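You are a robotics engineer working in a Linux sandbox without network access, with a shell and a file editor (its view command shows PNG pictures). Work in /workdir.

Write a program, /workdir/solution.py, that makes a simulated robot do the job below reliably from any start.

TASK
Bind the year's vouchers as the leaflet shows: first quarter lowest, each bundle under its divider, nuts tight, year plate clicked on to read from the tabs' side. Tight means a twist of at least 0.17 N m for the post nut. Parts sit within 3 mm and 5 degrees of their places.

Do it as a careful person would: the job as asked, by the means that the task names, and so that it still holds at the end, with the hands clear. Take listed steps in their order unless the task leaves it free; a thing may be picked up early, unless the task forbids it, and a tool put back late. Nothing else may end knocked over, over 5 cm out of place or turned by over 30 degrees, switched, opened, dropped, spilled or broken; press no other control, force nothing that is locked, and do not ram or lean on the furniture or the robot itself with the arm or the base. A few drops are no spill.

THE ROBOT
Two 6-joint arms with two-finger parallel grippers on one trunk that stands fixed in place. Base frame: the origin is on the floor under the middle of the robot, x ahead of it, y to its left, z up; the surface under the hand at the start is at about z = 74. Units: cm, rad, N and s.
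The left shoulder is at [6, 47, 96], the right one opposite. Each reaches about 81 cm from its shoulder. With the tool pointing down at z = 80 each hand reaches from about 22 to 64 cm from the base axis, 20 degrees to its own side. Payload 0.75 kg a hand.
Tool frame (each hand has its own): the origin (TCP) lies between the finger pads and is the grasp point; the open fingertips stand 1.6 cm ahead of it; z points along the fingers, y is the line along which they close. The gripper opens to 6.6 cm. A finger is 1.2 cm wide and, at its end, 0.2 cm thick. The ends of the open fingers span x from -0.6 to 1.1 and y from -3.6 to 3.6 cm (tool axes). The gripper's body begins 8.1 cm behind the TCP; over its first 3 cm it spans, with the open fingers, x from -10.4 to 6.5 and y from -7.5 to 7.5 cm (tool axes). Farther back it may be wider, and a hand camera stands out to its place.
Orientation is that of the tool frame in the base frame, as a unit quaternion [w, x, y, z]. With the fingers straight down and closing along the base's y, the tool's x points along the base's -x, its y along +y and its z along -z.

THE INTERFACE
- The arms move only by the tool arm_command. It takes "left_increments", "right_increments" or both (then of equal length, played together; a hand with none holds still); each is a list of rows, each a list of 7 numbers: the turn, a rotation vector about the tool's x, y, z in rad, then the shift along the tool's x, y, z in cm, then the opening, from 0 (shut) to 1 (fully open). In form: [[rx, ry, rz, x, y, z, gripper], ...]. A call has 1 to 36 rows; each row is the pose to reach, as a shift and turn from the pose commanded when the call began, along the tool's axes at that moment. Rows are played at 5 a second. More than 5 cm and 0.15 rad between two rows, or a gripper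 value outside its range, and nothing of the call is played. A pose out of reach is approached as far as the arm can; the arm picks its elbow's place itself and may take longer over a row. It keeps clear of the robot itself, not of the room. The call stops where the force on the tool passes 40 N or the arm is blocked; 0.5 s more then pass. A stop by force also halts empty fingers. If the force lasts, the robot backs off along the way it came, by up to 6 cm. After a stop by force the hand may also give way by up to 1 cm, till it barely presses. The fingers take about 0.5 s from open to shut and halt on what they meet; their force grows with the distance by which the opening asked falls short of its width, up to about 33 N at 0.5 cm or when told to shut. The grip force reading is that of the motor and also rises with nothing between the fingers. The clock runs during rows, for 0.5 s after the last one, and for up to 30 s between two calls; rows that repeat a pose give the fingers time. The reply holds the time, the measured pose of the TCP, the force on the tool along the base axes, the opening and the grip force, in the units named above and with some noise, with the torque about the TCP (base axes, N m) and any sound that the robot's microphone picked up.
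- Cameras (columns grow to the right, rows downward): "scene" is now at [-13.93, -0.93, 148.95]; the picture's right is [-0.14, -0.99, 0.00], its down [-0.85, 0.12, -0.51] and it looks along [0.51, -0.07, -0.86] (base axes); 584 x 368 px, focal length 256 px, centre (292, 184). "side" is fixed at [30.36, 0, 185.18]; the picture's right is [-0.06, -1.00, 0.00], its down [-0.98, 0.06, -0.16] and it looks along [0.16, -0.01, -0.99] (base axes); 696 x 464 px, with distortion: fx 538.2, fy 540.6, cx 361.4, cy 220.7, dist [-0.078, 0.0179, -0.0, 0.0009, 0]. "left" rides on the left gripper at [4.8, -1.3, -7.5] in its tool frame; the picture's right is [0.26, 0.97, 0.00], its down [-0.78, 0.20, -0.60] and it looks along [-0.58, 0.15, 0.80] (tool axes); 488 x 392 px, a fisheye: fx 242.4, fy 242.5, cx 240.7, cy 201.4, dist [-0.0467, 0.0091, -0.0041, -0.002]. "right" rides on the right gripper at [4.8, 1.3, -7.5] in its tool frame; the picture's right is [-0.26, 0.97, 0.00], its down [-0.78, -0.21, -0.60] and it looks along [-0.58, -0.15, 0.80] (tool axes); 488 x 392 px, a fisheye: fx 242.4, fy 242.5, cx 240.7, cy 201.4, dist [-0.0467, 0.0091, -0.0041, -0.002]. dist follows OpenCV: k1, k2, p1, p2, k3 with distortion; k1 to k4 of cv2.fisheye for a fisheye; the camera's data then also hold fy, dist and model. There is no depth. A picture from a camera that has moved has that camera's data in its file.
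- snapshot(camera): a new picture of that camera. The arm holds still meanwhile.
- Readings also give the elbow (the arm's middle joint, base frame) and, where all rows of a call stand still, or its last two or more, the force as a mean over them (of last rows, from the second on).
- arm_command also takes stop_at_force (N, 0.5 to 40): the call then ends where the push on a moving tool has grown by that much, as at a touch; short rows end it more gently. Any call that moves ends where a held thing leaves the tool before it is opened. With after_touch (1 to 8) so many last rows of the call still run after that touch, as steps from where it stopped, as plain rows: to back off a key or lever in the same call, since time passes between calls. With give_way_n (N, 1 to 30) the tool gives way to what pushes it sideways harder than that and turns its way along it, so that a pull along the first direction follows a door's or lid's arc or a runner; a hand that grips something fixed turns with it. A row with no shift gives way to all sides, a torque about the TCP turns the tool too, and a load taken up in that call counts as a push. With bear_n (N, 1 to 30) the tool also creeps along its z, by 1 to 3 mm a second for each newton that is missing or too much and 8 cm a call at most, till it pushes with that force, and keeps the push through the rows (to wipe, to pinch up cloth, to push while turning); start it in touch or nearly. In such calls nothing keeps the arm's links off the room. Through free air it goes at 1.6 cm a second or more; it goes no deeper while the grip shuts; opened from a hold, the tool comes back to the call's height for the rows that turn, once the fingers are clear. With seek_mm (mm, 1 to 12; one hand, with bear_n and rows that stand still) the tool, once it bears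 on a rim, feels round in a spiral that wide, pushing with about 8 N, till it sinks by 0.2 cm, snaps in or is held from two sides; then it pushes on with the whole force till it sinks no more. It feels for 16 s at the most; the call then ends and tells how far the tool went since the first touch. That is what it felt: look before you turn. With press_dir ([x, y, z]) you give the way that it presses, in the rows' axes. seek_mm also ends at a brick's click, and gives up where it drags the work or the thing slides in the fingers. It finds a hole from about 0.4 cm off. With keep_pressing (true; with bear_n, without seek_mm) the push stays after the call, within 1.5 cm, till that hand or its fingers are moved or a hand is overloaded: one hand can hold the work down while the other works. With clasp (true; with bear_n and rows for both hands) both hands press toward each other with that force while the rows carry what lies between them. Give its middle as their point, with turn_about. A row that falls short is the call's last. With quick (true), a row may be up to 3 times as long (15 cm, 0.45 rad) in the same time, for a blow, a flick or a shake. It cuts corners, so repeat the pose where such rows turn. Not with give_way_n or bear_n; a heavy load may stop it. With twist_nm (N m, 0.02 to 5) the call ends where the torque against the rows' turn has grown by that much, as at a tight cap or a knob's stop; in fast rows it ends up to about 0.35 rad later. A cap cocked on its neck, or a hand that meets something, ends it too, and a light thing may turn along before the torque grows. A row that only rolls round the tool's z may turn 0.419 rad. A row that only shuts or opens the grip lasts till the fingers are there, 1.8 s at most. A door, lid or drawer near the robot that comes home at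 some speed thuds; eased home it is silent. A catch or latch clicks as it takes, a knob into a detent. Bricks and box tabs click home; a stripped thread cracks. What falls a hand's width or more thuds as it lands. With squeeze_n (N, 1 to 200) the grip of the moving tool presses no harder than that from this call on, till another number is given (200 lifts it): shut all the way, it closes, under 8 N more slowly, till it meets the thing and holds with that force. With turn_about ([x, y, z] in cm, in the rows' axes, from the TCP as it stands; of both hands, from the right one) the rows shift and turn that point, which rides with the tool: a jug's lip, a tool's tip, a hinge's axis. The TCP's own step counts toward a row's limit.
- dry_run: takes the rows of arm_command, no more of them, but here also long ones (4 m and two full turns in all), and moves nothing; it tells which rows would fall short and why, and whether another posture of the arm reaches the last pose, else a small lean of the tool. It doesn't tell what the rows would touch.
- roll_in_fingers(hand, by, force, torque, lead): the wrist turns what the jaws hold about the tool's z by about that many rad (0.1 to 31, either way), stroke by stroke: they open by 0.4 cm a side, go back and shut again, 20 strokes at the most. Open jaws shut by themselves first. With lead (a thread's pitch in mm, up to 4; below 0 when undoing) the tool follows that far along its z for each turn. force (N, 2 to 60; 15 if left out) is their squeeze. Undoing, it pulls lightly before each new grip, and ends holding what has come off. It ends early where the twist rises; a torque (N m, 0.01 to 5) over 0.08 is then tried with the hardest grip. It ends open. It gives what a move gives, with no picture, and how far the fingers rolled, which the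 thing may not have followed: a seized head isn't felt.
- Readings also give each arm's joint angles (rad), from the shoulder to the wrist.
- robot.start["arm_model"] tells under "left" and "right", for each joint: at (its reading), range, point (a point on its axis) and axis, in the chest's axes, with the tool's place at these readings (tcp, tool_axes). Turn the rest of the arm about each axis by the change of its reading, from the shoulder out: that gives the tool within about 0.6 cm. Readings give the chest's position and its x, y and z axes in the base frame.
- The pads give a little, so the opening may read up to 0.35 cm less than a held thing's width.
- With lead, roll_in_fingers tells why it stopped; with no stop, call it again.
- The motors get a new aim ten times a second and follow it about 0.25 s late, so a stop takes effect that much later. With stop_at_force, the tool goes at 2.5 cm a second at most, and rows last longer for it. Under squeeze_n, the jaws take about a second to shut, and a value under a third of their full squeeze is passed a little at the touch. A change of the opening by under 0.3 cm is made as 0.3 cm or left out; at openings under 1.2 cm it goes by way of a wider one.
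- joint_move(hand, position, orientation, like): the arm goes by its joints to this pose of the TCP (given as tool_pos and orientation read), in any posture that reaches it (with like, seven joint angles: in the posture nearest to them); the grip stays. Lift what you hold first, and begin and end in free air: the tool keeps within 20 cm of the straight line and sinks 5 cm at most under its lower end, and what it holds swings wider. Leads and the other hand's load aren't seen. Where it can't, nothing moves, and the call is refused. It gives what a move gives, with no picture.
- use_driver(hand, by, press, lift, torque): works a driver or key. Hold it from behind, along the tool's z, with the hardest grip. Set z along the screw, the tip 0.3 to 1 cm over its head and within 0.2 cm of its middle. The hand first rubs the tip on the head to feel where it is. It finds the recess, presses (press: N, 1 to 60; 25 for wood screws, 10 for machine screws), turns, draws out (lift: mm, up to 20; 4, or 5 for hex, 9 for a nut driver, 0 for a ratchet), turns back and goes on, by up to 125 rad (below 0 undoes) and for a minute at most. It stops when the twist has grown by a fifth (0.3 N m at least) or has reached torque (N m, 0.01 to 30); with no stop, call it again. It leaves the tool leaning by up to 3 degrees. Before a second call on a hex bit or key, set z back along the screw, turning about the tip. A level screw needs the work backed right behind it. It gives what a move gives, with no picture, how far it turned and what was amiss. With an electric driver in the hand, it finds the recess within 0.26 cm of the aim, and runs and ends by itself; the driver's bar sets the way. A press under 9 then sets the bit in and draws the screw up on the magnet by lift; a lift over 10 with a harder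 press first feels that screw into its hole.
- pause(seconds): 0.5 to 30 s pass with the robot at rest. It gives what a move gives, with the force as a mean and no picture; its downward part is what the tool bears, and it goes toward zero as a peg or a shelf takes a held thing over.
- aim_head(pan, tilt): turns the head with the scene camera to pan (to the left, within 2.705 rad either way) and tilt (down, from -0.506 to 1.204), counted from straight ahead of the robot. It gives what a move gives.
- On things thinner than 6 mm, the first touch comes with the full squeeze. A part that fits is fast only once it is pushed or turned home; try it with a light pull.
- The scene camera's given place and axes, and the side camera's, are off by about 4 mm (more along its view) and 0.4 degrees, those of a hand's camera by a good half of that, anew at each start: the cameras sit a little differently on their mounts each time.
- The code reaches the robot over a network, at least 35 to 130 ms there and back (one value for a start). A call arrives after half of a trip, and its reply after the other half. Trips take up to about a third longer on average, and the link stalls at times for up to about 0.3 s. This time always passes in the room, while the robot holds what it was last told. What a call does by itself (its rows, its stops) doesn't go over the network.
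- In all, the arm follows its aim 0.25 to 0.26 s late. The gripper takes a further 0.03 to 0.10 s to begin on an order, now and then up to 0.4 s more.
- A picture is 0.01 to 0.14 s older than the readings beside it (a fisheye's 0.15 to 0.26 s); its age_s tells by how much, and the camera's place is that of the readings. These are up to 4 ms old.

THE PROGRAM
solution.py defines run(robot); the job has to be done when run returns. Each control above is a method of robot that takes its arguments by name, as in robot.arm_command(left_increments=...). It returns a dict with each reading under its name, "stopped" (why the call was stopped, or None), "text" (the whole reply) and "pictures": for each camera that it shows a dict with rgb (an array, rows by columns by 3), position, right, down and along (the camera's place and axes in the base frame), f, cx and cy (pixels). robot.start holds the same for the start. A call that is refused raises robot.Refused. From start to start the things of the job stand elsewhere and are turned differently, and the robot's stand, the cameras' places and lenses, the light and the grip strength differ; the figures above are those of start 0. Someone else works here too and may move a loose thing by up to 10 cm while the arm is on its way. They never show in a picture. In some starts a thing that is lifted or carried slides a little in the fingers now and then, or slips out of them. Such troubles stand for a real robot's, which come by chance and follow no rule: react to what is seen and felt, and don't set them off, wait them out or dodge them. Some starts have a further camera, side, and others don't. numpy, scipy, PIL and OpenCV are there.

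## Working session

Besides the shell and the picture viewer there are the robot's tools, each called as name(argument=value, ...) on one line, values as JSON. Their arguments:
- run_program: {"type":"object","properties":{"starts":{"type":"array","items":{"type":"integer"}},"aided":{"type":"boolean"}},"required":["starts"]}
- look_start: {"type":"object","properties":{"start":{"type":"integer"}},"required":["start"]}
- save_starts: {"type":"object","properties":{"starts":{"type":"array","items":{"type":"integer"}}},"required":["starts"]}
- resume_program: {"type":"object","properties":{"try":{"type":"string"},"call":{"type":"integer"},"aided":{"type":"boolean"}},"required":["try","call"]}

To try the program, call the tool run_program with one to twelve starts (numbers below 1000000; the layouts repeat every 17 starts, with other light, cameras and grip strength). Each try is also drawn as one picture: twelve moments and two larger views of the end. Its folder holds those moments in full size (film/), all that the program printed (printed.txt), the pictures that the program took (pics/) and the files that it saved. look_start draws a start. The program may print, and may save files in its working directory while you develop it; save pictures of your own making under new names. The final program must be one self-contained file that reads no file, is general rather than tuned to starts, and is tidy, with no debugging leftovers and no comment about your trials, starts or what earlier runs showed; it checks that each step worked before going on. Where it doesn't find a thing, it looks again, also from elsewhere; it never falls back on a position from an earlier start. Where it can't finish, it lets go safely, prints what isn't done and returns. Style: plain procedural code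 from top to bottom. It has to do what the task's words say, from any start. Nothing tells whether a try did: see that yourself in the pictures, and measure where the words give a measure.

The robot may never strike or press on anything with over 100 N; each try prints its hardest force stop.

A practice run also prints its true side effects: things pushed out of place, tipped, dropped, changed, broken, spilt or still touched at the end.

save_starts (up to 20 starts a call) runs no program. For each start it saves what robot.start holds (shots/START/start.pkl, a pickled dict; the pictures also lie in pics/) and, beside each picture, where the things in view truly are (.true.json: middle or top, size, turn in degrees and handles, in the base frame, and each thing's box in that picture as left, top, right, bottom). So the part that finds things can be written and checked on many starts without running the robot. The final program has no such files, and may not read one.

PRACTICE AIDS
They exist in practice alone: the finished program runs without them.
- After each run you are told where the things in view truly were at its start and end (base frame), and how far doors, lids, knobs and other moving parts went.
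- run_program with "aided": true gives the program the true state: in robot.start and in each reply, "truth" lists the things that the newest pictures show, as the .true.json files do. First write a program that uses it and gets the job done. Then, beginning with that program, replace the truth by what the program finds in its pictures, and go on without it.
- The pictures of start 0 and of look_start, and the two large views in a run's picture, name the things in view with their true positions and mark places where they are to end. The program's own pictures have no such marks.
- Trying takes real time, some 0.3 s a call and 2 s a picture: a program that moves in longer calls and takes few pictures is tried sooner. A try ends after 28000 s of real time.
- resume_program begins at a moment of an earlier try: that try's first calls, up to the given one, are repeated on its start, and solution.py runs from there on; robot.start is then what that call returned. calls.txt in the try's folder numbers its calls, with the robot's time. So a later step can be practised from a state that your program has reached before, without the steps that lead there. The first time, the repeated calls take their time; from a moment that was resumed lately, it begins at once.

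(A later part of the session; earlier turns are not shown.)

```bash
cd /workdir; cat src/10_head.py src/20_arm.py
```

```text
"""Binds the year's vouchers: stacks the parts on the binder's posts, tightens the nuts, clicks the plate on.

Poses are 4x4 matrices, in cm. A part's frame lies in the middle of its top face, with x along it and y
toward its holes. A hand's frame lies between its fingertips, with the tool's axes.
"""
import cv2
import numpy as np
from numpy.linalg import inv, norm
from scipy.ndimage import gaussian_filter1d
from scipy.spatial.transform import Rotation

HANDS = ("left", "right")
SIDE = {"left": 1, "right": -1}

# The arms: link lengths, the bend built into the upper arm, and the fingertips in the tool frame.
UPPER_ARM, FOREARM, WRIST_TO_TCP, ARM_BEND = 30.59, 30.0, 19.97, 0.1957
SHOULDER = {hand: np.array([6.0, 47.0 * SIDE[hand], 96.0]) for hand in HANDS}
REACH, SHOULDER_LIMIT = 59.95, 1.205
FULL_OPENING = 6.6
TIP_AHEAD, TIP_NEAR, TIP_FAR = 1.6, 0.88, -0.09

# The work: heights of the table and the card rests, and each part's length, width and thickness.
TABLE, REST = 74.0, 75.2
CLEAR = 85.0
COLOURS = ("red", "yellow", "green", "blue")
SIZE = {"back": (14.6, 6.0, 0.4), "cover": (14.6, 5.8, 0.4), "bar": (11.0, 1.6, 0.5),
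        "nut": (2.5, 2.5, 1.3), "plate": (4.4, 2.0, 0.9),
        "red bundle": (14.0, 5.7, 1.1), "yellow bundle": (14.0, 5.7, 1.4),
        "green bundle": (14.0, 5.7, 1.0), "blue bundle": (14.0, 5.7, 1.3),
        **{colour + " divider": (14.0, 5.7, 0.2) for colour in COLOURS}}
LAYERS = [colour + kind for colour in COLOURS for kind in (" bundle", " divider")] + ["cover", "bar"]
TAB_X = {"red": -5.1, "yellow": -1.7, "green": 1.7, "blue": 5.1}
POSTS = ((-3.5, 1.8), (3.5, 1.8))
POST_HEIGHT, POST_RADIUS, HOLE_RADIUS = 7.8, 0.27, 0.375
STUD_Y = -1.55

# The strokes of the year's digits on the plate, and where each digit stands.
DIGITS = {"2": [(-0.29, 0.3), (-0.2, 0.43), (0, 0.49), (0.2, 0.43), (0.27, 0.27), (0.2, 0.08), (-0.2, -0.27), (-0.29, -0.48), (0.3, -0.48)],
          "0": [(0.29 * np.cos(a), 0.5 * np.sin(a) * (1 + 0.2 * np.cos(a) ** 2)) for a in np.linspace(0, 2 * np.pi, 17)],
          "6": [(0.25, 0.37), (0.05, 0.49), (-0.17, 0.42), (-0.28, 0.15), (-0.28, -0.2), (-0.18, -0.44), (0.02, -0.5), (0.22, -0.42),
                (0.3, -0.2), (0.22, 0.02), (0.03, 0.08), (-0.24, -0.04)]}
YEAR = (("2", -1.42), ("0", -0.5), ("2", 0.39), ("6", 1.3))

# Colours as log brightness, log red/green and log blue/green, less those of the table.
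PALETTE = {"table": (0, 0, 0), "shade": (-0.5, 0.02, -0.03), "wood": (-0.25, 0.25, -0.22),
           "white": (0.25, -0.07, 0.14), "black": (-0.85, -0.07, 0.18),
           "maroon": (-0.84, 0.45, 0.08), "red": (-0.44, 0.83, 0.12), "yellow": (-0.1, 0.04, -0.87),
           "green": (-0.44, -0.6, -0.21), "blue": (-0.35, -0.39, 0.67)}
SHADES = list(PALETTE) + ["dark", "finger", "metal"]

# How far a fit may stray from its guess: for a part known to lie level at its height, and for any other.
LEVEL = (0.002, 0.002, 2, 10, 10, 0.03)
LOOSE = (0.2, 0.2, 2, 10, 10, 2)

ROBOT = None
ARM = {}        # per hand: calibration, commanded pose, latest reading, friction leads
PLACE = {}      # per part: where it was last seen
MARKS = []      # resting parts that serve to calibrate the arms, each with its sightings


class Trouble(Exception):
    """A step that did not work."""


# ---------------------------------------------------------------- geometry

def frame(rotation=np.eye(3), position=(0, 0, 0)):
    pose = np.eye(4)
    pose[:3, :3], pose[:3, 3] = rotation, position
    return pose


def turn(axis, angle):
    c, s = np.cos(angle), np.sin(angle)
    i, j = (axis + 1) % 3, (axis + 2) % 3
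    rotation = np.eye(3)
    rotation[i, i], rotation[i, j], rotation[j, i], rotation[j, j] = c, -s, s, c
    return rotation


def flat(x=0.0, y=0.0, z=0.0, yaw=0.0):
    return frame(turn(2, yaw), (x, y, z))


def from_vector(vector):
    return frame(Rotation.from_rotvec(vector[:3]).as_matrix(), vector[3:])


def to_vector(pose):
    return np.r_[Rotation.from_matrix(pose[:3, :3]).as_rotvec(), pose[:3, 3]]


def apply(pose, points):
    return np.asarray(points, float) @ pose[:3, :3].T + pose[:3, 3]


def yaw_of(pose):
    return np.arctan2(pose[1, 0] - pose[0, 1], pose[0, 0] + pose[1, 1])


def tilt_of(pose):
    return np.arccos(np.clip(pose[2, 2], -1, 1))


def levelled(pose, z=None):
    return flat(pose[0, 3], pose[1, 3], pose[2, 3] if z is None else z, yaw_of(pose))


def raised(pose, height):
    return flat(z=height) @ pose


def at_height(pose, z):
    return raised(pose, z - pose[2, 3])


def apart(a, b):
    """The distance and the angle between two poses."""
    step = to_vector(inv(a) @ b)
    return norm(step[3:]), norm(step[:3])


def wrapped(angle):
    return (angle + np.pi) % (2 * np.pi) - np.pi


def pointing_down(yaw=0.0, lean=0.0, roll=0.0):
    """A hand that points down with its camera behind it, and leans forward about its closing line."""
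    return frame(turn(2, yaw) @ turn(0, roll) @ turn(1, -lean) @ np.diag([-1.0, 1.0, -1.0]))


TCP_TO_TIP = flat(z=TIP_AHEAD)
CAMERA_MOUNT = {"left": from_vector([-0.5437, -0.4186, 1.2633, 4.77, -1.265, -7.5 - TIP_AHEAD]),
                "right": from_vector([-0.4483, -0.5822, 1.7584, 4.77, 1.265, -7.5 - TIP_AHEAD])}


# ---------------------------------------------------------------- kinematics

def chain(hand, joints):
    """The fingertips' pose, and a point on each joint's axis with that axis."""
    waist = turn(2, joints[0])
    fore = waist @ turn(1, joints[1] + joints[2])
    rolled = fore @ turn(2, joints[3])
    tool = rolled @ turn(1, joints[4]) @ turn(2, joints[5])
    elbow = SHOULDER[hand] + UPPER_ARM * (waist @ turn(1, joints[1] + ARM_BEND))[:, 2]
    wrist = elbow + FOREARM * fore[:, 2]
    pivots = np.array([SHOULDER[hand], SHOULDER[hand], elbow, wrist, wrist, wrist])
    axes = np.array([waist[:, 2], waist[:, 1], waist[:, 1], fore[:, 2], rolled[:, 1], tool[:, 2]])
    return frame(tool, wrist + (WRIST_TO_TCP + TIP_AHEAD) * tool[:, 2]), pivots, axes


def wrist_of(hand, pose):
    return pose[:3, 3] - (WRIST_TO_TCP + TIP_AHEAD) * pose[:3, 2] - SHOULDER[hand]


def solve_joints(hand, pose):
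    wrist = wrist_of(hand, pose)
    waist = np.arctan2(wrist[1], wrist[0])
    bend = np.arccos(np.clip((wrist @ wrist - UPPER_ARM ** 2 - FOREARM ** 2) / (2 * UPPER_ARM * FOREARM), -1, 1))
    upper = np.arctan2(norm(wrist[:2]), wrist[2]) - np.arctan2(FOREARM * np.sin(bend), UPPER_ARM + FOREARM * np.cos(bend))
    rest = (turn(2, waist) @ turn(1, upper + bend)).T @ pose[:3, :3]
    return np.array([waist, upper - ARM_BEND, bend + ARM_BEND, np.arctan2(rest[1, 2], rest[0, 2]),
                     np.arccos(np.clip(rest[2, 2], -1, 1)), np.arctan2(rest[2, 1], -rest[2, 0])])


def base_error(hand):
    shoulder = frame(position=SHOULDER[hand])
    return shoulder @ from_vector(ARM[hand]["errors"][6:]) @ inv(shoulder)


def true_pose(hand, joints=None):
    """Where the fingertips truly are when the joints read so."""
    joints = ARM[hand]["joints"] if joints is None else joints
    return base_error(hand) @ chain(hand, joints + ARM[hand]["errors"][:6])[0]


def joints_for(hand, pose):
    """What the joints read when the fingertips truly are at this pose."""
    joints = solve_joints(hand, inv(base_error(hand)) @ pose) - ARM[hand]["errors"][:6]
    joints[5] = wrapped(joints[5])
    return joints


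def overreach(hand, pose):
    """How far the wrist would be beyond what the arm's length and the shoulder's range allow."""
    wrist = wrist_of(hand, inv(base_error(hand)) @ pose)
    radius = np.sqrt(max(REACH ** 2 - wrist[2] ** 2, 0))
    if -20 < wrist[2] < 5:
        upper = SHOULDER_LIMIT + ARM_BEND + ARM[hand]["errors"][1]
        radius = min(radius, UPPER_ARM * np.sin(upper) + np.sqrt(FOREARM ** 2 - (UPPER_ARM * np.cos(upper) - wrist[2]) ** 2))
    return norm(wrist[:2]) - radius


def reachable(hand, pose, spare=0.0):
    if overreach(hand, pose) > -spare:
        return False
    joints = joints_for(hand, pose)
    return joints[2] < 2.3 and abs(joints[3]) < 1.5 and 0.35 < joints[4] < 2.0 and abs(joints[5]) < 2.95 - 0.15 * spare


def within_reach(hand, pose):
    """The pose, drawn in toward the shoulder as far as it has to be."""
    outward = wrist_of(hand, pose)[:2]
    return flat(*(-max(overreach(hand, pose), 0) * outward / norm(outward))) @ pose


# ---------------------------------------------------------------- motion

def take_readings(reply):
    for hand in HANDS:
        w, x, y, z = reply[hand + "_orientation"]
        pose = frame(Rotation.from_quat([x, y, z, w]).as_matrix(), reply[hand + "_tool_pos"]) @ TCP_TO_TIP
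        ARM[hand].update(joints=solve_joints(hand, pose), gap=reply[hand + "_finger_gap"],
                         force=np.array(reply[hand + "_force"]))
    return reply


def lose_aim(hand):
    """Notes that the robot has changed the commanded pose by itself."""
    ARM[hand].update(aim=ARM[hand]["joints"].copy(), aim_known=False)


def regain_aim(hand):
    """Makes the commanded pose known again by naming it outright. The hand must be in free air."""
    arm = ARM[hand]
    tool = chain(hand, arm["joints"])[0] @ inv(TCP_TO_TIP)
    x, y, z, w = Rotation.from_matrix(tool[:3, :3]).as_quat().tolist()
    arm["aim"] = arm["joints"].copy()
    try:
        take_readings(ROBOT.joint_move(hand=hand, position=tool[:3, 3].tolist(), orientation=[w, x, y, z]))
        arm["aim_known"] = True
    except ROBOT.Refused:
        pass


def play(hand, aims, rest=2, **options):
    """Commands these joint angles one after the other. Returns the last reply."""
    arm = ARM[hand]
    aims = list(aims) + [aims[-1]] * rest
    while aims:
        batch, aims = aims[:36], aims[36:]
        origin = inv(chain(hand, arm["aim"])[0] @ inv(TCP_TO_TIP))
        rows = [[*to_vector(origin @ chain(hand, aim)[0] @ inv(TCP_TO_TIP)).tolist(), arm["opening"]] for aim in batch]
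        reply = take_readings(ROBOT.arm_command(**{hand + "_increments": rows}, **options))
        arm["aim"] = batch[-1].copy()
        if reply["stopped"] or "commanded pose" in reply["text"]:
            lose_aim(hand)
            break
    return reply


def follow(hand, path):
    """Moves along these true poses, leading each joint by what its friction holds it back."""
    arm = ARM[hand]
    before, each = arm["joints"].copy(), np.arange(6)
    course = [before] + [joints_for(hand, pose) for pose in path]
    lead, way, aims = arm["aim"] - before, np.zeros(6, int), []
    for last, joints in zip(course, course[1:]):
        moving = np.abs(joints - last) > np.array([5, 5, 7, 15, 12, 20]) * 1e-4 / len(path)
        way = np.where(moving, np.sign(joints - last), way).astype(int)
        lead = np.where(moving, arm["leads"][(way > 0) * 1, each], lead)
        aim = joints + lead
        aim[2] = max(aim[2], ARM_BEND + 0.24)
        aims.append(aim)
    reply = play(hand, aims)
    if reply["stopped"]:
        raise Trouble(f"the {hand} arm was stopped: {reply['stopped']}")
    if len(path) < 8:
        stuck = np.abs(arm["joints"] - before) < 0.3 * np.abs(course[-1] - before)
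        found = np.clip(arm["aim"] - arm["joints"] + 0.001 * way * stuck, -0.06, 0.06)
        arm["leads"][(way > 0) * 1, each] = np.where(way != 0, found, arm["leads"][(way > 0) * 1, each])
        low, high = arm["leads"]
        arm["leads"] = np.array([np.where(way > 0, np.minimum(low, high - 0.002), low),
                                 np.where(way < 0, np.maximum(high, low + 0.002), high)])


def line(start, goal, step):
    """Poses along the straight way, no farther apart than the step."""
    distance, angle = apart(start, goal)
    count = int(max(distance / step, angle / (0.04 * step))) + 1
    change = to_vector(inv(start) @ goal)
    return [start @ from_vector(change * (i + 1) / count) for i in range(count)]


def glide(hand, goal, stride=1.5):
    """Goes straight to the goal, correcting its course after each stride."""
    for pose in line(true_pose(hand), goal, stride):
        follow(hand, [within_reach(hand, part) for part in line(true_pose(hand), pose, 0.3 * stride)])


def settle(hand, goal, tolerance=0.05):
    """Closes in on a goal that is near. Returns the distance left."""
    for _ in range(8):
        distance, angle = apart(true_pose(hand), goal)
        if distance < tolerance and angle < 0.1 * tolerance:
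            break
        follow(hand, line(true_pose(hand), goal, 0.5))
    return apart(true_pose(hand), goal)[0]


def rise(hand, z=CLEAR):
    """Goes straight up till the fingertips are this high."""
    pose = true_pose(hand)
    if pose[2, 3] < z - 0.7:
        follow(hand, [within_reach(hand, part) for part in line(pose, at_height(pose, z), 1.0)])


def travel(hand, goal):
    """Goes over everything to a goal in free air, swinging round the shoulder and keeping a load level."""
    rise(hand)
    if not ARM[hand]["aim_known"]:
        regain_aim(hand)
    start, goal = true_pose(hand), within_reach(hand, goal)
    change = joints_for(hand, goal) - ARM[hand]["joints"]
    spin = change[0] - change[5]
    spin += wrapped(yaw_of(goal @ inv(start)) - spin)
    lean = Rotation.from_matrix(start[:3, :3].T @ turn(2, -spin) @ goal[:3, :3]).as_rotvec()
    ends = [wrist_of(hand, pose) for pose in (start, goal)]
    ends = np.array([[norm(wrist[:2]), np.arctan2(wrist[1], wrist[0]), pose[2, 3]] for wrist, pose in zip(ends, (start, goal))])
    length = norm((ends[1] - ends[0]) * [1, 75, 1]) + 22 * norm(lean)
    count = int(max(length / 2.8, (abs(spin) + norm(lean)) / 0.075)) + 3
    path = []
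    for share in (1 - np.cos(np.pi * np.arange(1, count + 1) / count)) / 2:
        radius, bearing, z = ends[0] + share * (ends[1] - ends[0])
        rotation = turn(2, share * spin) @ start[:3, :3] @ Rotation.from_rotvec(share * lean).as_matrix()
        place = SHOULDER[hand] + radius * turn(2, bearing)[:, 0] + (WRIST_TO_TCP + TIP_AHEAD) * rotation[:, 2]
        path.append(within_reach(hand, frame(rotation, (place[0], place[1], z))))
    follow(hand, path)


def set_grip(hand, gap, squeeze=None):
    """Opens or shuts the fingers. Returns the gap that they come to."""
    ARM[hand]["opening"] = float(np.clip(gap / FULL_OPENING, 0, 1))
    play(hand, [ARM[hand]["aim"]], rest=5 if gap == 0 else 2, **({"squeeze_n": squeeze} if squeeze else {}))
    return ARM[hand]["gap"]


def park(hand):
    home = flat(30, 47 * SIDE[hand], 94) @ pointing_down()
    if apart(true_pose(hand), home)[0] > 4:
        travel(hand, home)


def wake(robot):
    global ROBOT
    ROBOT = robot
    PLACE.clear()
    MARKS.clear()
    for hand in HANDS:
        ARM[hand] = {"errors": np.zeros(12), "mount": CAMERA_MOUNT[hand], "opening": 1.0, "table colours": [],
                     "leads": np.array([[-3, -16, -5, -7, -9, -7], [3, 5, 9, 7, 0, 7]]) * 1e-3}
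    take_readings(robot.start)
    for hand in HANDS:
        lose_aim(hand)
```

```bash
cd /workdir; cat src/30_see.py
```

```text
# ---------------------------------------------------------------- pictures

def project(view, points):
    """The pixels at which the fisheye shows these points of its own frame."""
    picture = view["picture"]
    radius = np.hypot(points[..., 0], points[..., 1]) + 1e-9
    angle = np.arctan2(radius, points[..., 2])
    scale = angle * np.polyval([*picture["dist"][3::-1], 1], angle * angle) / radius
    return np.stack([picture["f"] * points[..., 0] * scale + picture["cx"],
                     picture["fy"] * points[..., 1] * scale + picture["cy"]], -1)


def sample(image, pixels):
    pixels = np.clip(pixels, -5, 2000).astype(np.float32)
    return cv2.remap(image, pixels[..., 0], pixels[..., 1], cv2.INTER_LINEAR)


def camera_pose(view):
    return true_pose(view["hand"], view["joints"]) @ ARM[view["hand"]]["mount"]


def plan_view(view, plane, half, scale):
    """The pixels that show a square grid on a plane given in the base frame, with the grid's steps."""
    steps = np.arange(-round(half * scale), round(half * scale) + 1) / scale
    x, y = np.meshgrid(steps, steps)
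    return project(view, apply(inv(camera_pose(view)) @ plane, np.stack([x, y, 0 * x], -1))), steps


def hull_mask(view, pose, corners):
    """The pixels that a convex body covers; the pose is in the camera's frame."""
    corners = apply(pose, corners)
    shares = np.linspace(0, 1, 9)[:, None, None, None]
    pixels = project(view, (corners[:, None] * shares + corners[None] * (1 - shares)).reshape(-1, 3))
    mask = np.zeros(view["picture"]["rgb"].shape[:2], np.uint8)
    return cv2.fillConvexPoly(mask, cv2.convexHull(np.round(pixels).astype(np.int32)), 1)


def hide(view, mask):
    view["open"] = view["open"] * (1 - cv2.dilate(mask, np.ones((5, 5), np.uint8)))


def look(hand):
    """Takes a picture with this hand's camera and sorts its pixels by colour."""
    arm = ARM[hand]
    picture = ROBOT.snapshot(camera=hand)["pictures"][hand]
    rows, columns = np.indices(picture["rgb"].shape[:2])
    inside = np.hypot(columns - picture["cx"], rows - picture["cy"]) < 247
    view = {"hand": hand, "picture": picture, "joints": arm["joints"].copy(), "gap": arm["gap"],
            "rgb": picture["rgb"].astype(np.float32), "open": inside.astype(np.float32)}
    for side in (1, -1):
        for sections in (((0, 0.25), (3.0, 1.5)), ((2.9, 2.3), (6.5, 3.6)), ((6.5, 3.6), (10, 3.6))):
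            corners = [(x, side * (arm["gap"] / 2 + y), -back) for back, thick in sections for y in (0, thick)
                       for x in (TIP_FAR - 0.36 * back, TIP_NEAR + 0.22 * back)]
            hide(view, hull_mask(view, inv(arm["mount"]), corners))
    logs = np.log(cv2.GaussianBlur(view["rgb"], (0, 0), 0.7) + 8)
    tones = np.dstack([logs.mean(2), logs[..., 0] - logs[..., 1], logs[..., 2] - logs[..., 1]])
    if len(arm["table colours"]) < 7:
        pixels, _ = plan_view(view, levelled(true_pose(hand), TABLE), 16, 1)
        seen = sample(tones, pixels)[sample(view["open"], pixels) > 0.9]
        arm["table colours"].append(np.median(seen, 0))
    view["tones"] = tones - np.median(arm["table colours"], 0)
    bare = ((norm(view["tones"][..., 1:], axis=2) < 0.06) * view["open"])[::4, ::4]
    shadow = cv2.GaussianBlur(bare * view["tones"][::4, ::4, 0], (0, 0), 9) / (cv2.GaussianBlur(bare, (0, 0), 9) + 0.03)
    view["tones"][..., 0] -= cv2.resize(shadow, inside.shape[::-1])
    scaled = view["tones"] / np.float32([0.25, 0.09, 0.09])
    centres = (np.array(list(PALETTE.values())) / [0.25, 0.09, 0.09]).astype(np.float32)
    odds = scaled @ centres.T - (centres ** 2).sum(1) / 2
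    odds = np.exp(odds - odds.max(2, keepdims=True))
    view["shades"] = {name: np.ascontiguousarray(share) for name, share in zip(PALETTE, np.moveaxis(odds / odds.sum(2, keepdims=True), 2, 0))}
    light, red, blue = np.moveaxis(view["tones"], 2, 0)
    view["shades"]["dark"] = view["shades"]["maroon"] + view["shades"]["black"]
    view["shades"]["finger"] = np.clip(-light - 0.1, 0, 0.8)
    view["shades"]["metal"] = np.clip(np.min([(blue - red - 0.03) / 0.07, (light + 0.7) / 0.2, (0.3 - np.abs(blue)) / 0.05,
                                              (0.16 - np.abs(red)) / 0.05], 0), 0, 1)
    return view


# ---------------------------------------------------------------- outlines
# An outline is an array of edge points: place (3), direction (3), outward direction (3), the depth of the
# side face below it, and the colour inside.

def edge(start, end, outward, shade, depth=0.0, step=0.25):
    start, end = np.array(start, float), np.array(end, float)
    length = norm(end - start)
    along = (end - start) / length
    return np.array([[*(start + along * distance), *along, *outward, depth, SHADES.index(shade)]
                     for distance in np.linspace(0.2, length - 0.2, max(int(length / step), 3))])


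def rectangle(x0, x1, y0, y1, shade, depth=0.0, z=0.0, sides="SNWE"):
    ends = {"S": ((x0, y0, z), (x1, y0, z), (0, -1, 0)), "N": ((x0, y1, z), (x1, y1, z), (0, 1, 0)),
            "W": ((x0, y0, z), (x0, y1, z), (-1, 0, 0)), "E": ((x1, y0, z), (x1, y1, z), (1, 0, 0))}
    return np.vstack([edge(*ends[side], shade, depth) for side in sides])


def circle(x, y, z, radius, shade, outward=1, depth=0.0, count=16):
    angles = np.arange(count) * 2 * np.pi / count
    return np.array([[x + radius * c, y + radius * s, z, -s, c, 0, outward * c, outward * s, 0, depth, SHADES.index(shade)]
                     for c, s in zip(np.cos(angles), np.sin(angles))])


def shade_of(name):
    return "white" if "bundle" in name else {"back": "black", "cover": "maroon", "bar": "metal"}.get(name, name.split()[0])


def holes_of(name):
    return [(x, 0.0 if name == "bar" else y) for x, y in POSTS]


def outline(name):
    length, width, thick = SIZE[name]
    x, y, shade, colour = length / 2, width / 2, shade_of(name), name.split()[0]
    parts = [] if name == "back" else [circle(*hole, 0, HOLE_RADIUS, shade, -1, 0.2 * ("divider" in name)) for hole in holes_of(name)]
    if "bundle" in name:
        parts += [rectangle(-4.3, x, -y, y, shade, thick, sides="SNE"), rectangle(-6.57, -4.32, -y, y, colour, sides="WE"),
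                  rectangle(-6.57, -4.32, -y, y, colour, thick, sides="SN")]
    elif "divider" in name:
        body, tab = rectangle(-x, x, -y, y, shade, thick), TAB_X[colour]
        parts += [body[(body[:, 7] > -0.5) | (np.abs(body[:, 0] - tab) > 1.8)],
                  rectangle(tab - 1.5, tab + 1.5, -3.95, -y, shade, thick, sides="S")]
    else:
        parts.append(rectangle(-x, x, -y, y, "dark" if name == "cover" else shade, thick))
    return np.vstack(parts)


def post_outline(eye, low):
    """The posts' flanks from this height up, as seen from a point in the back's frame."""
    parts = []
    for post in POSTS:
        across = np.cross((0, 0, 1), eye - (*post, 0))
        for outward in (across / norm(across), -across / norm(across)):
            flank = np.array([*post, 0]) + POST_RADIUS * outward
            neck = flank + (0, 0, POST_HEIGHT - 1.2)
            parts.append(edge(neck, neck + (0, 0, 1.2) - 0.06 * outward, outward, "metal", step=0.2))
            if low < POST_HEIGHT - 2:
                parts.append(edge(flank + (0, 0, low), neck, outward, "metal", step=0.3))
    return np.vstack(parts)


def finger_outline(gap):
    parts = []
    for side in (1, -1):
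        far, near = np.array([TIP_FAR, side * gap / 2, 0]), np.array([TIP_NEAR, side * gap / 2, 0])
        back = near + (0, side * 0.231, 0)
        parts += [edge(far, far + 2.6 * np.array([-0.353, side * 0.095, -1]), (-1, -side, 0), "finger", step=0.15),
                  edge(far, near, (0, -side, 0), "finger", step=0.12),
                  edge(back, back + 1.6 * np.array([0.21, side * 0.405, -1]), (1, 0, 0), "finger", step=0.1)]
    return np.vstack(parts)


def probe(view, pixels, normal, shades, reach):
    """Looks across edge points for the edge: by colour when far off, by contrast when near.

    Returns how far out it lies and how strong it is; the strength is negative where the view is blocked.
    """
    offsets = np.arange(-reach - 2, reach + 2.01, 0.25)
    probes = pixels[:, None] + normal[:, None] * offsets[:, None]
    if reach >= 3:
        share = np.zeros(probes.shape[:2], np.float32)
        for shade in np.unique(shades):
            share[shades == shade] = sample(view["shades"][SHADES[int(shade)]], probes[shades == shade])
        strength = -gaussian_filter1d(share, 4, axis=1, order=1) / 0.02
    else:
        colour = sum(sample(view["rgb"], probes + shift * normal[:, None, ::-1] * [-1, 1]) for shift in (-1, 0, 1)) / 3
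        strength = norm(gaussian_filter1d(colour, 2.5, axis=1, order=1), axis=2)
    each = np.arange(len(pixels))
    peak = np.argmax((strength * np.exp(-(offsets / reach / 2) ** 2))[:, 8:-8], 1) + 8
    for _ in range(2):
        peak += (strength[each, peak + 1] > strength[each, peak]) * 1 - (strength[each, peak - 1] > strength[each, peak])
    a, b, c = (strength[each, peak + shift] for shift in (-1, 0, 1))
    miss = offsets[peak] + 0.25 * np.clip((a - c) / np.minimum(a - 2 * b + c, -1e-9) / 2, -1, 1)
    return miss, np.where(sample(view["open"], probes).min(1) > 0.5, np.abs(b) * (b >= np.maximum(a, c)) * (b > 0), -1)


def find_edges(view, pose, edges, reach):
    """Pairs outline points with edges in the picture. Where a side face shows, its top or its foot will do."""
    tops, along, outward, shades = edges[:, :3], edges[:, 3:6], edges[:, 6:9], edges[:, 10]
    pixels = project(view, apply(pose, tops))
    normal = (project(view, apply(pose, tops + 0.01 * along)) - pixels)[:, ::-1] * [-1, 1]
    normal *= (np.sign(((project(view, apply(pose, tops + 0.01 * outward)) - pixels) * normal).sum(1)) / norm(normal, axis=1))[:, None]
    feet = tops - np.outer(edges[:, 9], (0, 0, 1))
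    face = ((project(view, apply(pose, feet)) - pixels) * normal).sum(1)
    points = np.where((face > 0)[:, None], feet, tops)
    miss, strength = probe(view, project(view, apply(pose, points)), normal, shades, reach)
    if face.max() > 3:
        top_miss, top_strength = probe(view, pixels, normal, shades, reach)
        on_top = (face > 3) & (top_strength > strength)
        if reach >= 3:
            same = np.abs(top_miss - miss - face) < 1.5
            on_top = np.where(same, (face > 3) & (np.abs(top_miss) < np.abs(miss)), on_top)
        points[on_top], miss[on_top], strength[on_top] = tops[on_top], top_miss[on_top], top_strength[on_top]
    found = strength > 1
    return points[found], project(view, apply(pose, points[found])), normal[found], miss[found], (strength >= 0).sum()


def fit(view, pose, edges, reaches, slack):
    """Moves a pose, given in the camera's frame, till the outline lies on the picture's edges.

    The slack tells how far it may be off, in its own axes. Returns the pose, its weight matrix, the share
    of the outline that is in view, and the share of that which was found.
    """
    first, hold = pose, np.diag(0.25 / np.array(slack) ** 2)
    for reach in reaches:
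        points, pixels, normal, miss, usable = find_edges(view, pose, edges, reach)
        if len(miss) < 8:
            return {"pose": first, "weight": np.zeros((6, 6)), "seen": 0.0, "found": 0.0}
        slopes = np.stack([((project(view, apply(pose @ from_vector(1e-4 * unit), points)) - pixels) * normal).sum(1)
                           for unit in np.eye(6)], 1) * 1e4
        step, drift, pull = np.zeros(6), to_vector(inv(first) @ pose), hold * max(reach / 1.5, 1) ** 2
        for _ in range(6):
            trust = 1 / (1 + ((miss - slopes @ step) / max(0.3, reach / 4)) ** 2)
            weight = slopes.T @ (slopes * trust[:, None])
            step = np.linalg.solve(weight + pull, slopes.T @ (trust * miss) - pull @ drift)
        pose = pose @ from_vector(step)
    return {"pose": pose, "weight": 4 * weight, "seen": usable / len(edges),
            "found": (np.abs(miss - slopes @ step) < 0.8).sum() / usable}


def find_mount(views):
    """Finds how the camera truly sits on the hand, from the fingers in its pictures."""
    arm, fits = ARM[views[0]["hand"]], []
    for view in views:
        whole = dict(view, open=np.ones_like(view["open"]))
        fits.append(fit(whole, inv(CAMERA_MOUNT[view["hand"]]), finger_outline(view["gap"]),
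                        (16, 10, 6, 4, 3, 1.5, 1.5), (0.004, 0.004, 0.004, 1, 1, 1)))
    steps = [to_vector(CAMERA_MOUNT[views[0]["hand"]] @ one["pose"]) for one in fits if one["found"] > 0.75]
    if steps:
        arm["mount"] = inv(from_vector(np.median(steps, 0))) @ CAMERA_MOUNT[views[0]["hand"]]


# ---------------------------------------------------------------- finding the flat parts

def patches(name):
    """Where a part shows its colours and where it doesn't, as weighted rectangles."""
    x, y = SIZE[name][0] / 2, SIZE[name][1] / 2
    shade, colour = shade_of(name), name.split()[0]
    if "bundle" in name:
        return [(-4.3, x, -y, y, shade, 0.7), (-6.6, -4.3, -y, y, colour, 0.7), (-x - 1.5, x + 1.5, -y - 1.5, y + 1.5, shade, -0.4),
                (-x - 1.5, x + 1.5, -y - 1.5, y + 1.5, colour, -0.6)]
    body = [(-x, x, -y, y, shade, 1.4), (-x - 1.2, x + 1.2, -y - 1.2, y + 1.2, shade, -0.75)]
    return body + ([(TAB_X[colour] - 1.5, TAB_X[colour] + 1.5, -3.9, -y, shade, 0.15)] if "divider" in name else [])


def rough_places(view, names, centre, half, yaws):
    """For each part, the two best matches of its colours around this point, with their scores."""
    scale, rim = 3, 9
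    pixels, steps = plan_view(view, flat(*centre), half + rim, scale)
    x, y = np.meshgrid(steps + centre[0], steps + centre[1])
    on_table = sample(view["open"], pixels) * (x > 19) * (x < 86)
    plans = {shade: sample(view["shades"][shade], pixels) * on_table.astype(np.float32)
             for shade in {patch[4] for name in names for patch in patches(name)}}
    size, count, middle = len(steps), len(steps) - 2 * rim * scale, (len(steps) - 1) / 2
    matches = {name: [] for name in names}
    for yaw in yaws:
        spin = cv2.getRotationMatrix2D((middle, middle), np.degrees(yaw), 1)
        sums = {shade: cv2.integral(cv2.warpAffine(plan, spin, (size, size)), sdepth=cv2.CV_32F) for shade, plan in plans.items()}
        for name in names:
            score = 0
            for *bounds, shade, weight in patches(name):
                j0, j1, i0, i1 = (int((bound + rim) * scale + 1) for bound in bounds)
                total = sums[shade][i1:i1 + count] - sums[shade][i0:i0 + count]
                score = score + (total[:, j1:j1 + count] - total[:, j0:j0 + count]) * (weight / (i1 - i0) / (j1 - j0))
            _, best, _, (j, i) = cv2.minMaxLoc(score)
            matches[name].append((best, flat(*centre, yaw) @ flat(steps[j + rim * scale], steps[i + rim * scale])))
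    for name in names:
        ranked = sorted(matches[name], key=lambda match: -match[0])
        matches[name] = ranked[:1] + [match for match in ranked if apart(match[1], ranked[0][1])[0] > 4][:1]
    return matches


def share_of(view, pose, bounds, shade, z=0.0):
    """How much of this rectangle has the colour, as far as it is in view; the pose is in the camera's frame."""
    x, y = np.meshgrid(np.linspace(*bounds[:2], 14)[1:-1], np.linspace(*bounds[2:], 10)[1:-1])
    pixels = project(view, apply(pose, np.stack([x, y, 0 * x + z], -1)))
    shown = sample(view["open"], pixels)
    return (sample(view["shades"][shade], pixels) * shown).sum() / max(shown.sum(), 12)


def post_contrast(view, pose, low=0.5):
    """How much the posts stand out from what is behind them; the pose is in the camera's frame."""
    contrasts = []
    for post in POSTS:
        across = np.cross((0, 0, 1), inv(pose)[:3, 3] - (*post, 0))
        points = np.array([[(*post, z) + shift * across / norm(across) for shift in (-0.6, 0, 0.6)]
                           for z in np.linspace(low, POST_HEIGHT - 0.2, 30)])
        pixels = project(view, apply(pose, points))
        shown, colours = sample(view["open"], pixels).min(1) > 0.5, sample(view["rgb"], pixels)
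        contrasts.append(np.median(norm(colours[:, ::2] - colours[:, 1:2], axis=2).min(1)[shown]) if shown.sum() > 9 else np.nan)
    return np.mean(contrasts)


def right_way_round(view, name, pose):
    """Tells a part's sides apart by its posts, stud or tab. None if the picture can't."""
    ways = [pose, pose @ flat(yaw=np.pi)]
    if name == "back":
        votes = [post_contrast(view, way) / 12 for way in ways]
    elif name == "cover":
        votes = [2 - 2 * share_of(view, way, (-0.9, 0.9, STUD_Y - 0.3, STUD_Y + 0.3), "maroon", 0.5) for way in ways]
    elif "divider" in name:
        votes = [2 * share_of(view, way, patches(name)[2][:4], shade_of(name)) for way in ways]
    else:
        return pose
    return ways[int(np.argmax(votes))] if max(votes) > 1 and max(votes) > 2 * min(votes) and np.isfinite(votes).all() else None


def hole_depth(view, pose, radius):
    """How much darker or redder a spot is than the ring round it; the pose is in the camera's frame."""
    spot, ring = (sample(view["tones"], project(view, apply(pose, circle(0, 0, 0, r, "metal")[None, :, :3])))[0] for r in (0.18, radius))
    change = np.median(ring, 0) - spot.mean(0)
    return change[0] + change[2] - change[1]


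def fit_part(view, name, guess, either_way=False, slack=LOOSE):
    """Fits a flat part from a guess in the camera's frame. Returns the sighting, or None if it isn't there."""
    edges, fits = outline(name), []
    for roll, stiff in ((0, LEVEL), (0, slack), (0.08, LEVEL[:5] + (5,)), (-0.08, LEVEL[:5] + (5,)))[:1 if slack == LEVEL else 4]:
        pose = fit(view, guess @ frame(turn(0, roll)), edges, (10, 6, 4, 3), stiff)["pose"]
        pose = right_way_round(view, name, pose) if either_way else pose
        if pose is not None:
            fits.append(fit(view, pose, edges, (4, 3, 2.5, 1.5, 1.25)[2 * (stiff == LEVEL and not fits):], slack))
            if fits[-1]["found"] > 0.9 or fits[-1]["seen"] < 0.3:
                break
    best = max(fits, key=lambda one: one["found"], default=None)
    if best is None or best["seen"] < 0.45 or best["found"] < (0.6 if name == "bar" else 0.72):
        return None
    if any(share_of(view, best["pose"], bounds, shade) < 0.4 for *bounds, shade, weight in patches(name) if weight > 0.5):
        return None
    if name == "bar" and not all(hole_depth(view, best["pose"] @ flat(x, y), 0.65) > 0.1 for x, y in holes_of(name)):
        return None
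    return dict(best, hand=view["hand"], joints=view["joints"], name=name)


def seen_pose(sighting):
    return camera_pose(sighting) @ sighting["pose"]


def resting_height(name):
    return (TABLE if "bundle" in name or name in ("back", "nut", "plate") else REST) + SIZE[name][2]


def search(view, names, centre=None, half=22):
    """Sightings of those of the flat parts that the picture shows."""
    camera = camera_pose(view)
    if centre is None:
        centre = camera[:2, 3] + 12 * camera[:2, 2]
    sightings = {}
    for name, matches in rough_places(view, names, (*centre, REST), half, np.radians(np.arange(0, 360, 10))).items():
        for score, guess in matches:
            eye = camera[:3, 3]
            guess[:3, 3] = eye + (guess[:3, 3] - eye) * (eye[2] - resting_height(name)) / (eye[2] - REST)
            sighting = score > 0.3 and fit_part(view, name, inv(camera) @ guess, True, LEVEL if name == "bar" else LOOSE)
            if sighting and tilt_of(seen_pose(sighting)) < 0.25 and abs(seen_pose(sighting)[2, 3] - REST) < 4:
                sightings[name] = sighting
                break
    return sightings


# ---------------------------------------------------------------- calibration

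def calibrate(rounds=2):
    """Adjusts each arm's joint offsets and footing, and the marks, till all sightings agree."""
    size = 24 + 4 * len(MARKS)
    leeway = [0.02, 0.015, 0.015, 0.05, 0.04, 0.06, 0.008, 0.008, 1e-4, 0.4, 0.4, 0.5] * 2
    for mark in MARKS:
        leeway += [3, 30, 30, mark["height leeway"]]
    hold = 1 / np.array(leeway) ** 2
    for left in range(rounds - 1, -1, -1):
        state = np.r_[ARM["left"]["errors"], ARM["right"]["errors"],
                      np.ravel([[0, 0, 0, mark["pose"][2, 3] - mark["height"]] for mark in MARKS])]
        normal, gradient = np.diag(hold), hold * state
        for index, mark in enumerate(MARKS):
            place = mark["pose"][:3, 3]
            for sighting in mark["sightings"]:
                hand = sighting["hand"]
                tips, pivots, axes = chain(hand, sighting["joints"] + ARM[hand]["errors"][:6])
                miss = to_vector(inv(mark["pose"]) @ base_error(hand) @ tips @ ARM[hand]["mount"] @ sighting["pose"])
                axes, pivots = np.vstack([axes, np.eye(3)]), np.vstack([pivots, [SHOULDER[hand]] * 3])
                slopes = np.vstack([np.c_[axes, np.cross(axes, place - pivots)], np.eye(6)[3:]]).T
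                slopes = np.c_[np.kron(np.eye(2), mark["pose"][:3, :3].T) @ slopes, -np.eye(6)[:, 2:]]
                weight = sighting["certainty"] / (1 + miss @ sighting["certainty"] @ miss / (12 * 4 ** max(left - 1, 0)))
                slots = np.r_[12 * HANDS.index(hand) + np.arange(12), 24 + 4 * index + np.arange(4)]
                normal[np.ix_(slots, slots)] += slopes.T @ weight @ slopes
                gradient[slots] += slopes.T @ weight @ miss
        step = -np.linalg.solve(normal, gradient)
        for index, hand in enumerate(HANDS):
            ARM[hand]["errors"] = ARM[hand]["errors"] + step[12 * index:12 * index + 12]
        for mark, (yaw, x, y, z) in zip(MARKS, step[24:size].reshape(-1, 4)):
            mark["pose"] = mark["pose"] @ flat(x, y, z, yaw)


def add_sighting(sighting, tolerance=0.25, height=None):
    """Files a sighting of a level part under its mark, or under a new one if the part has moved."""
    pose = seen_pose(sighting)
    floor = np.diag([0.006 if "divider" in sighting["name"] else 0.003, 0.002, 0.001, 0.02, 0.02, 0.03]) ** 2
    sighting["certainty"] = inv(inv(sighting["weight"] + 1e-3 * np.eye(6)) + floor)
    marks = [mark for mark in MARKS if mark["name"] == sighting["name"] and mark["current"]]
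    if not marks or apart(marks[0]["pose"], levelled(pose))[0] > tolerance or apart(marks[0]["pose"], levelled(pose))[1] > tolerance / 8:
        forget_mark(sighting["name"])
        marks = [{"name": sighting["name"], "pose": levelled(pose, height), "sightings": [], "current": True,
                  "height": height or pose[2, 3], "height leeway": 0.05 if height else 1.0}]
        MARKS.append(marks[0])
    marks[0]["sightings"].append(sighting)


def forget_mark(name):
    for mark in MARKS:
        mark["current"] &= mark["name"] != name
```

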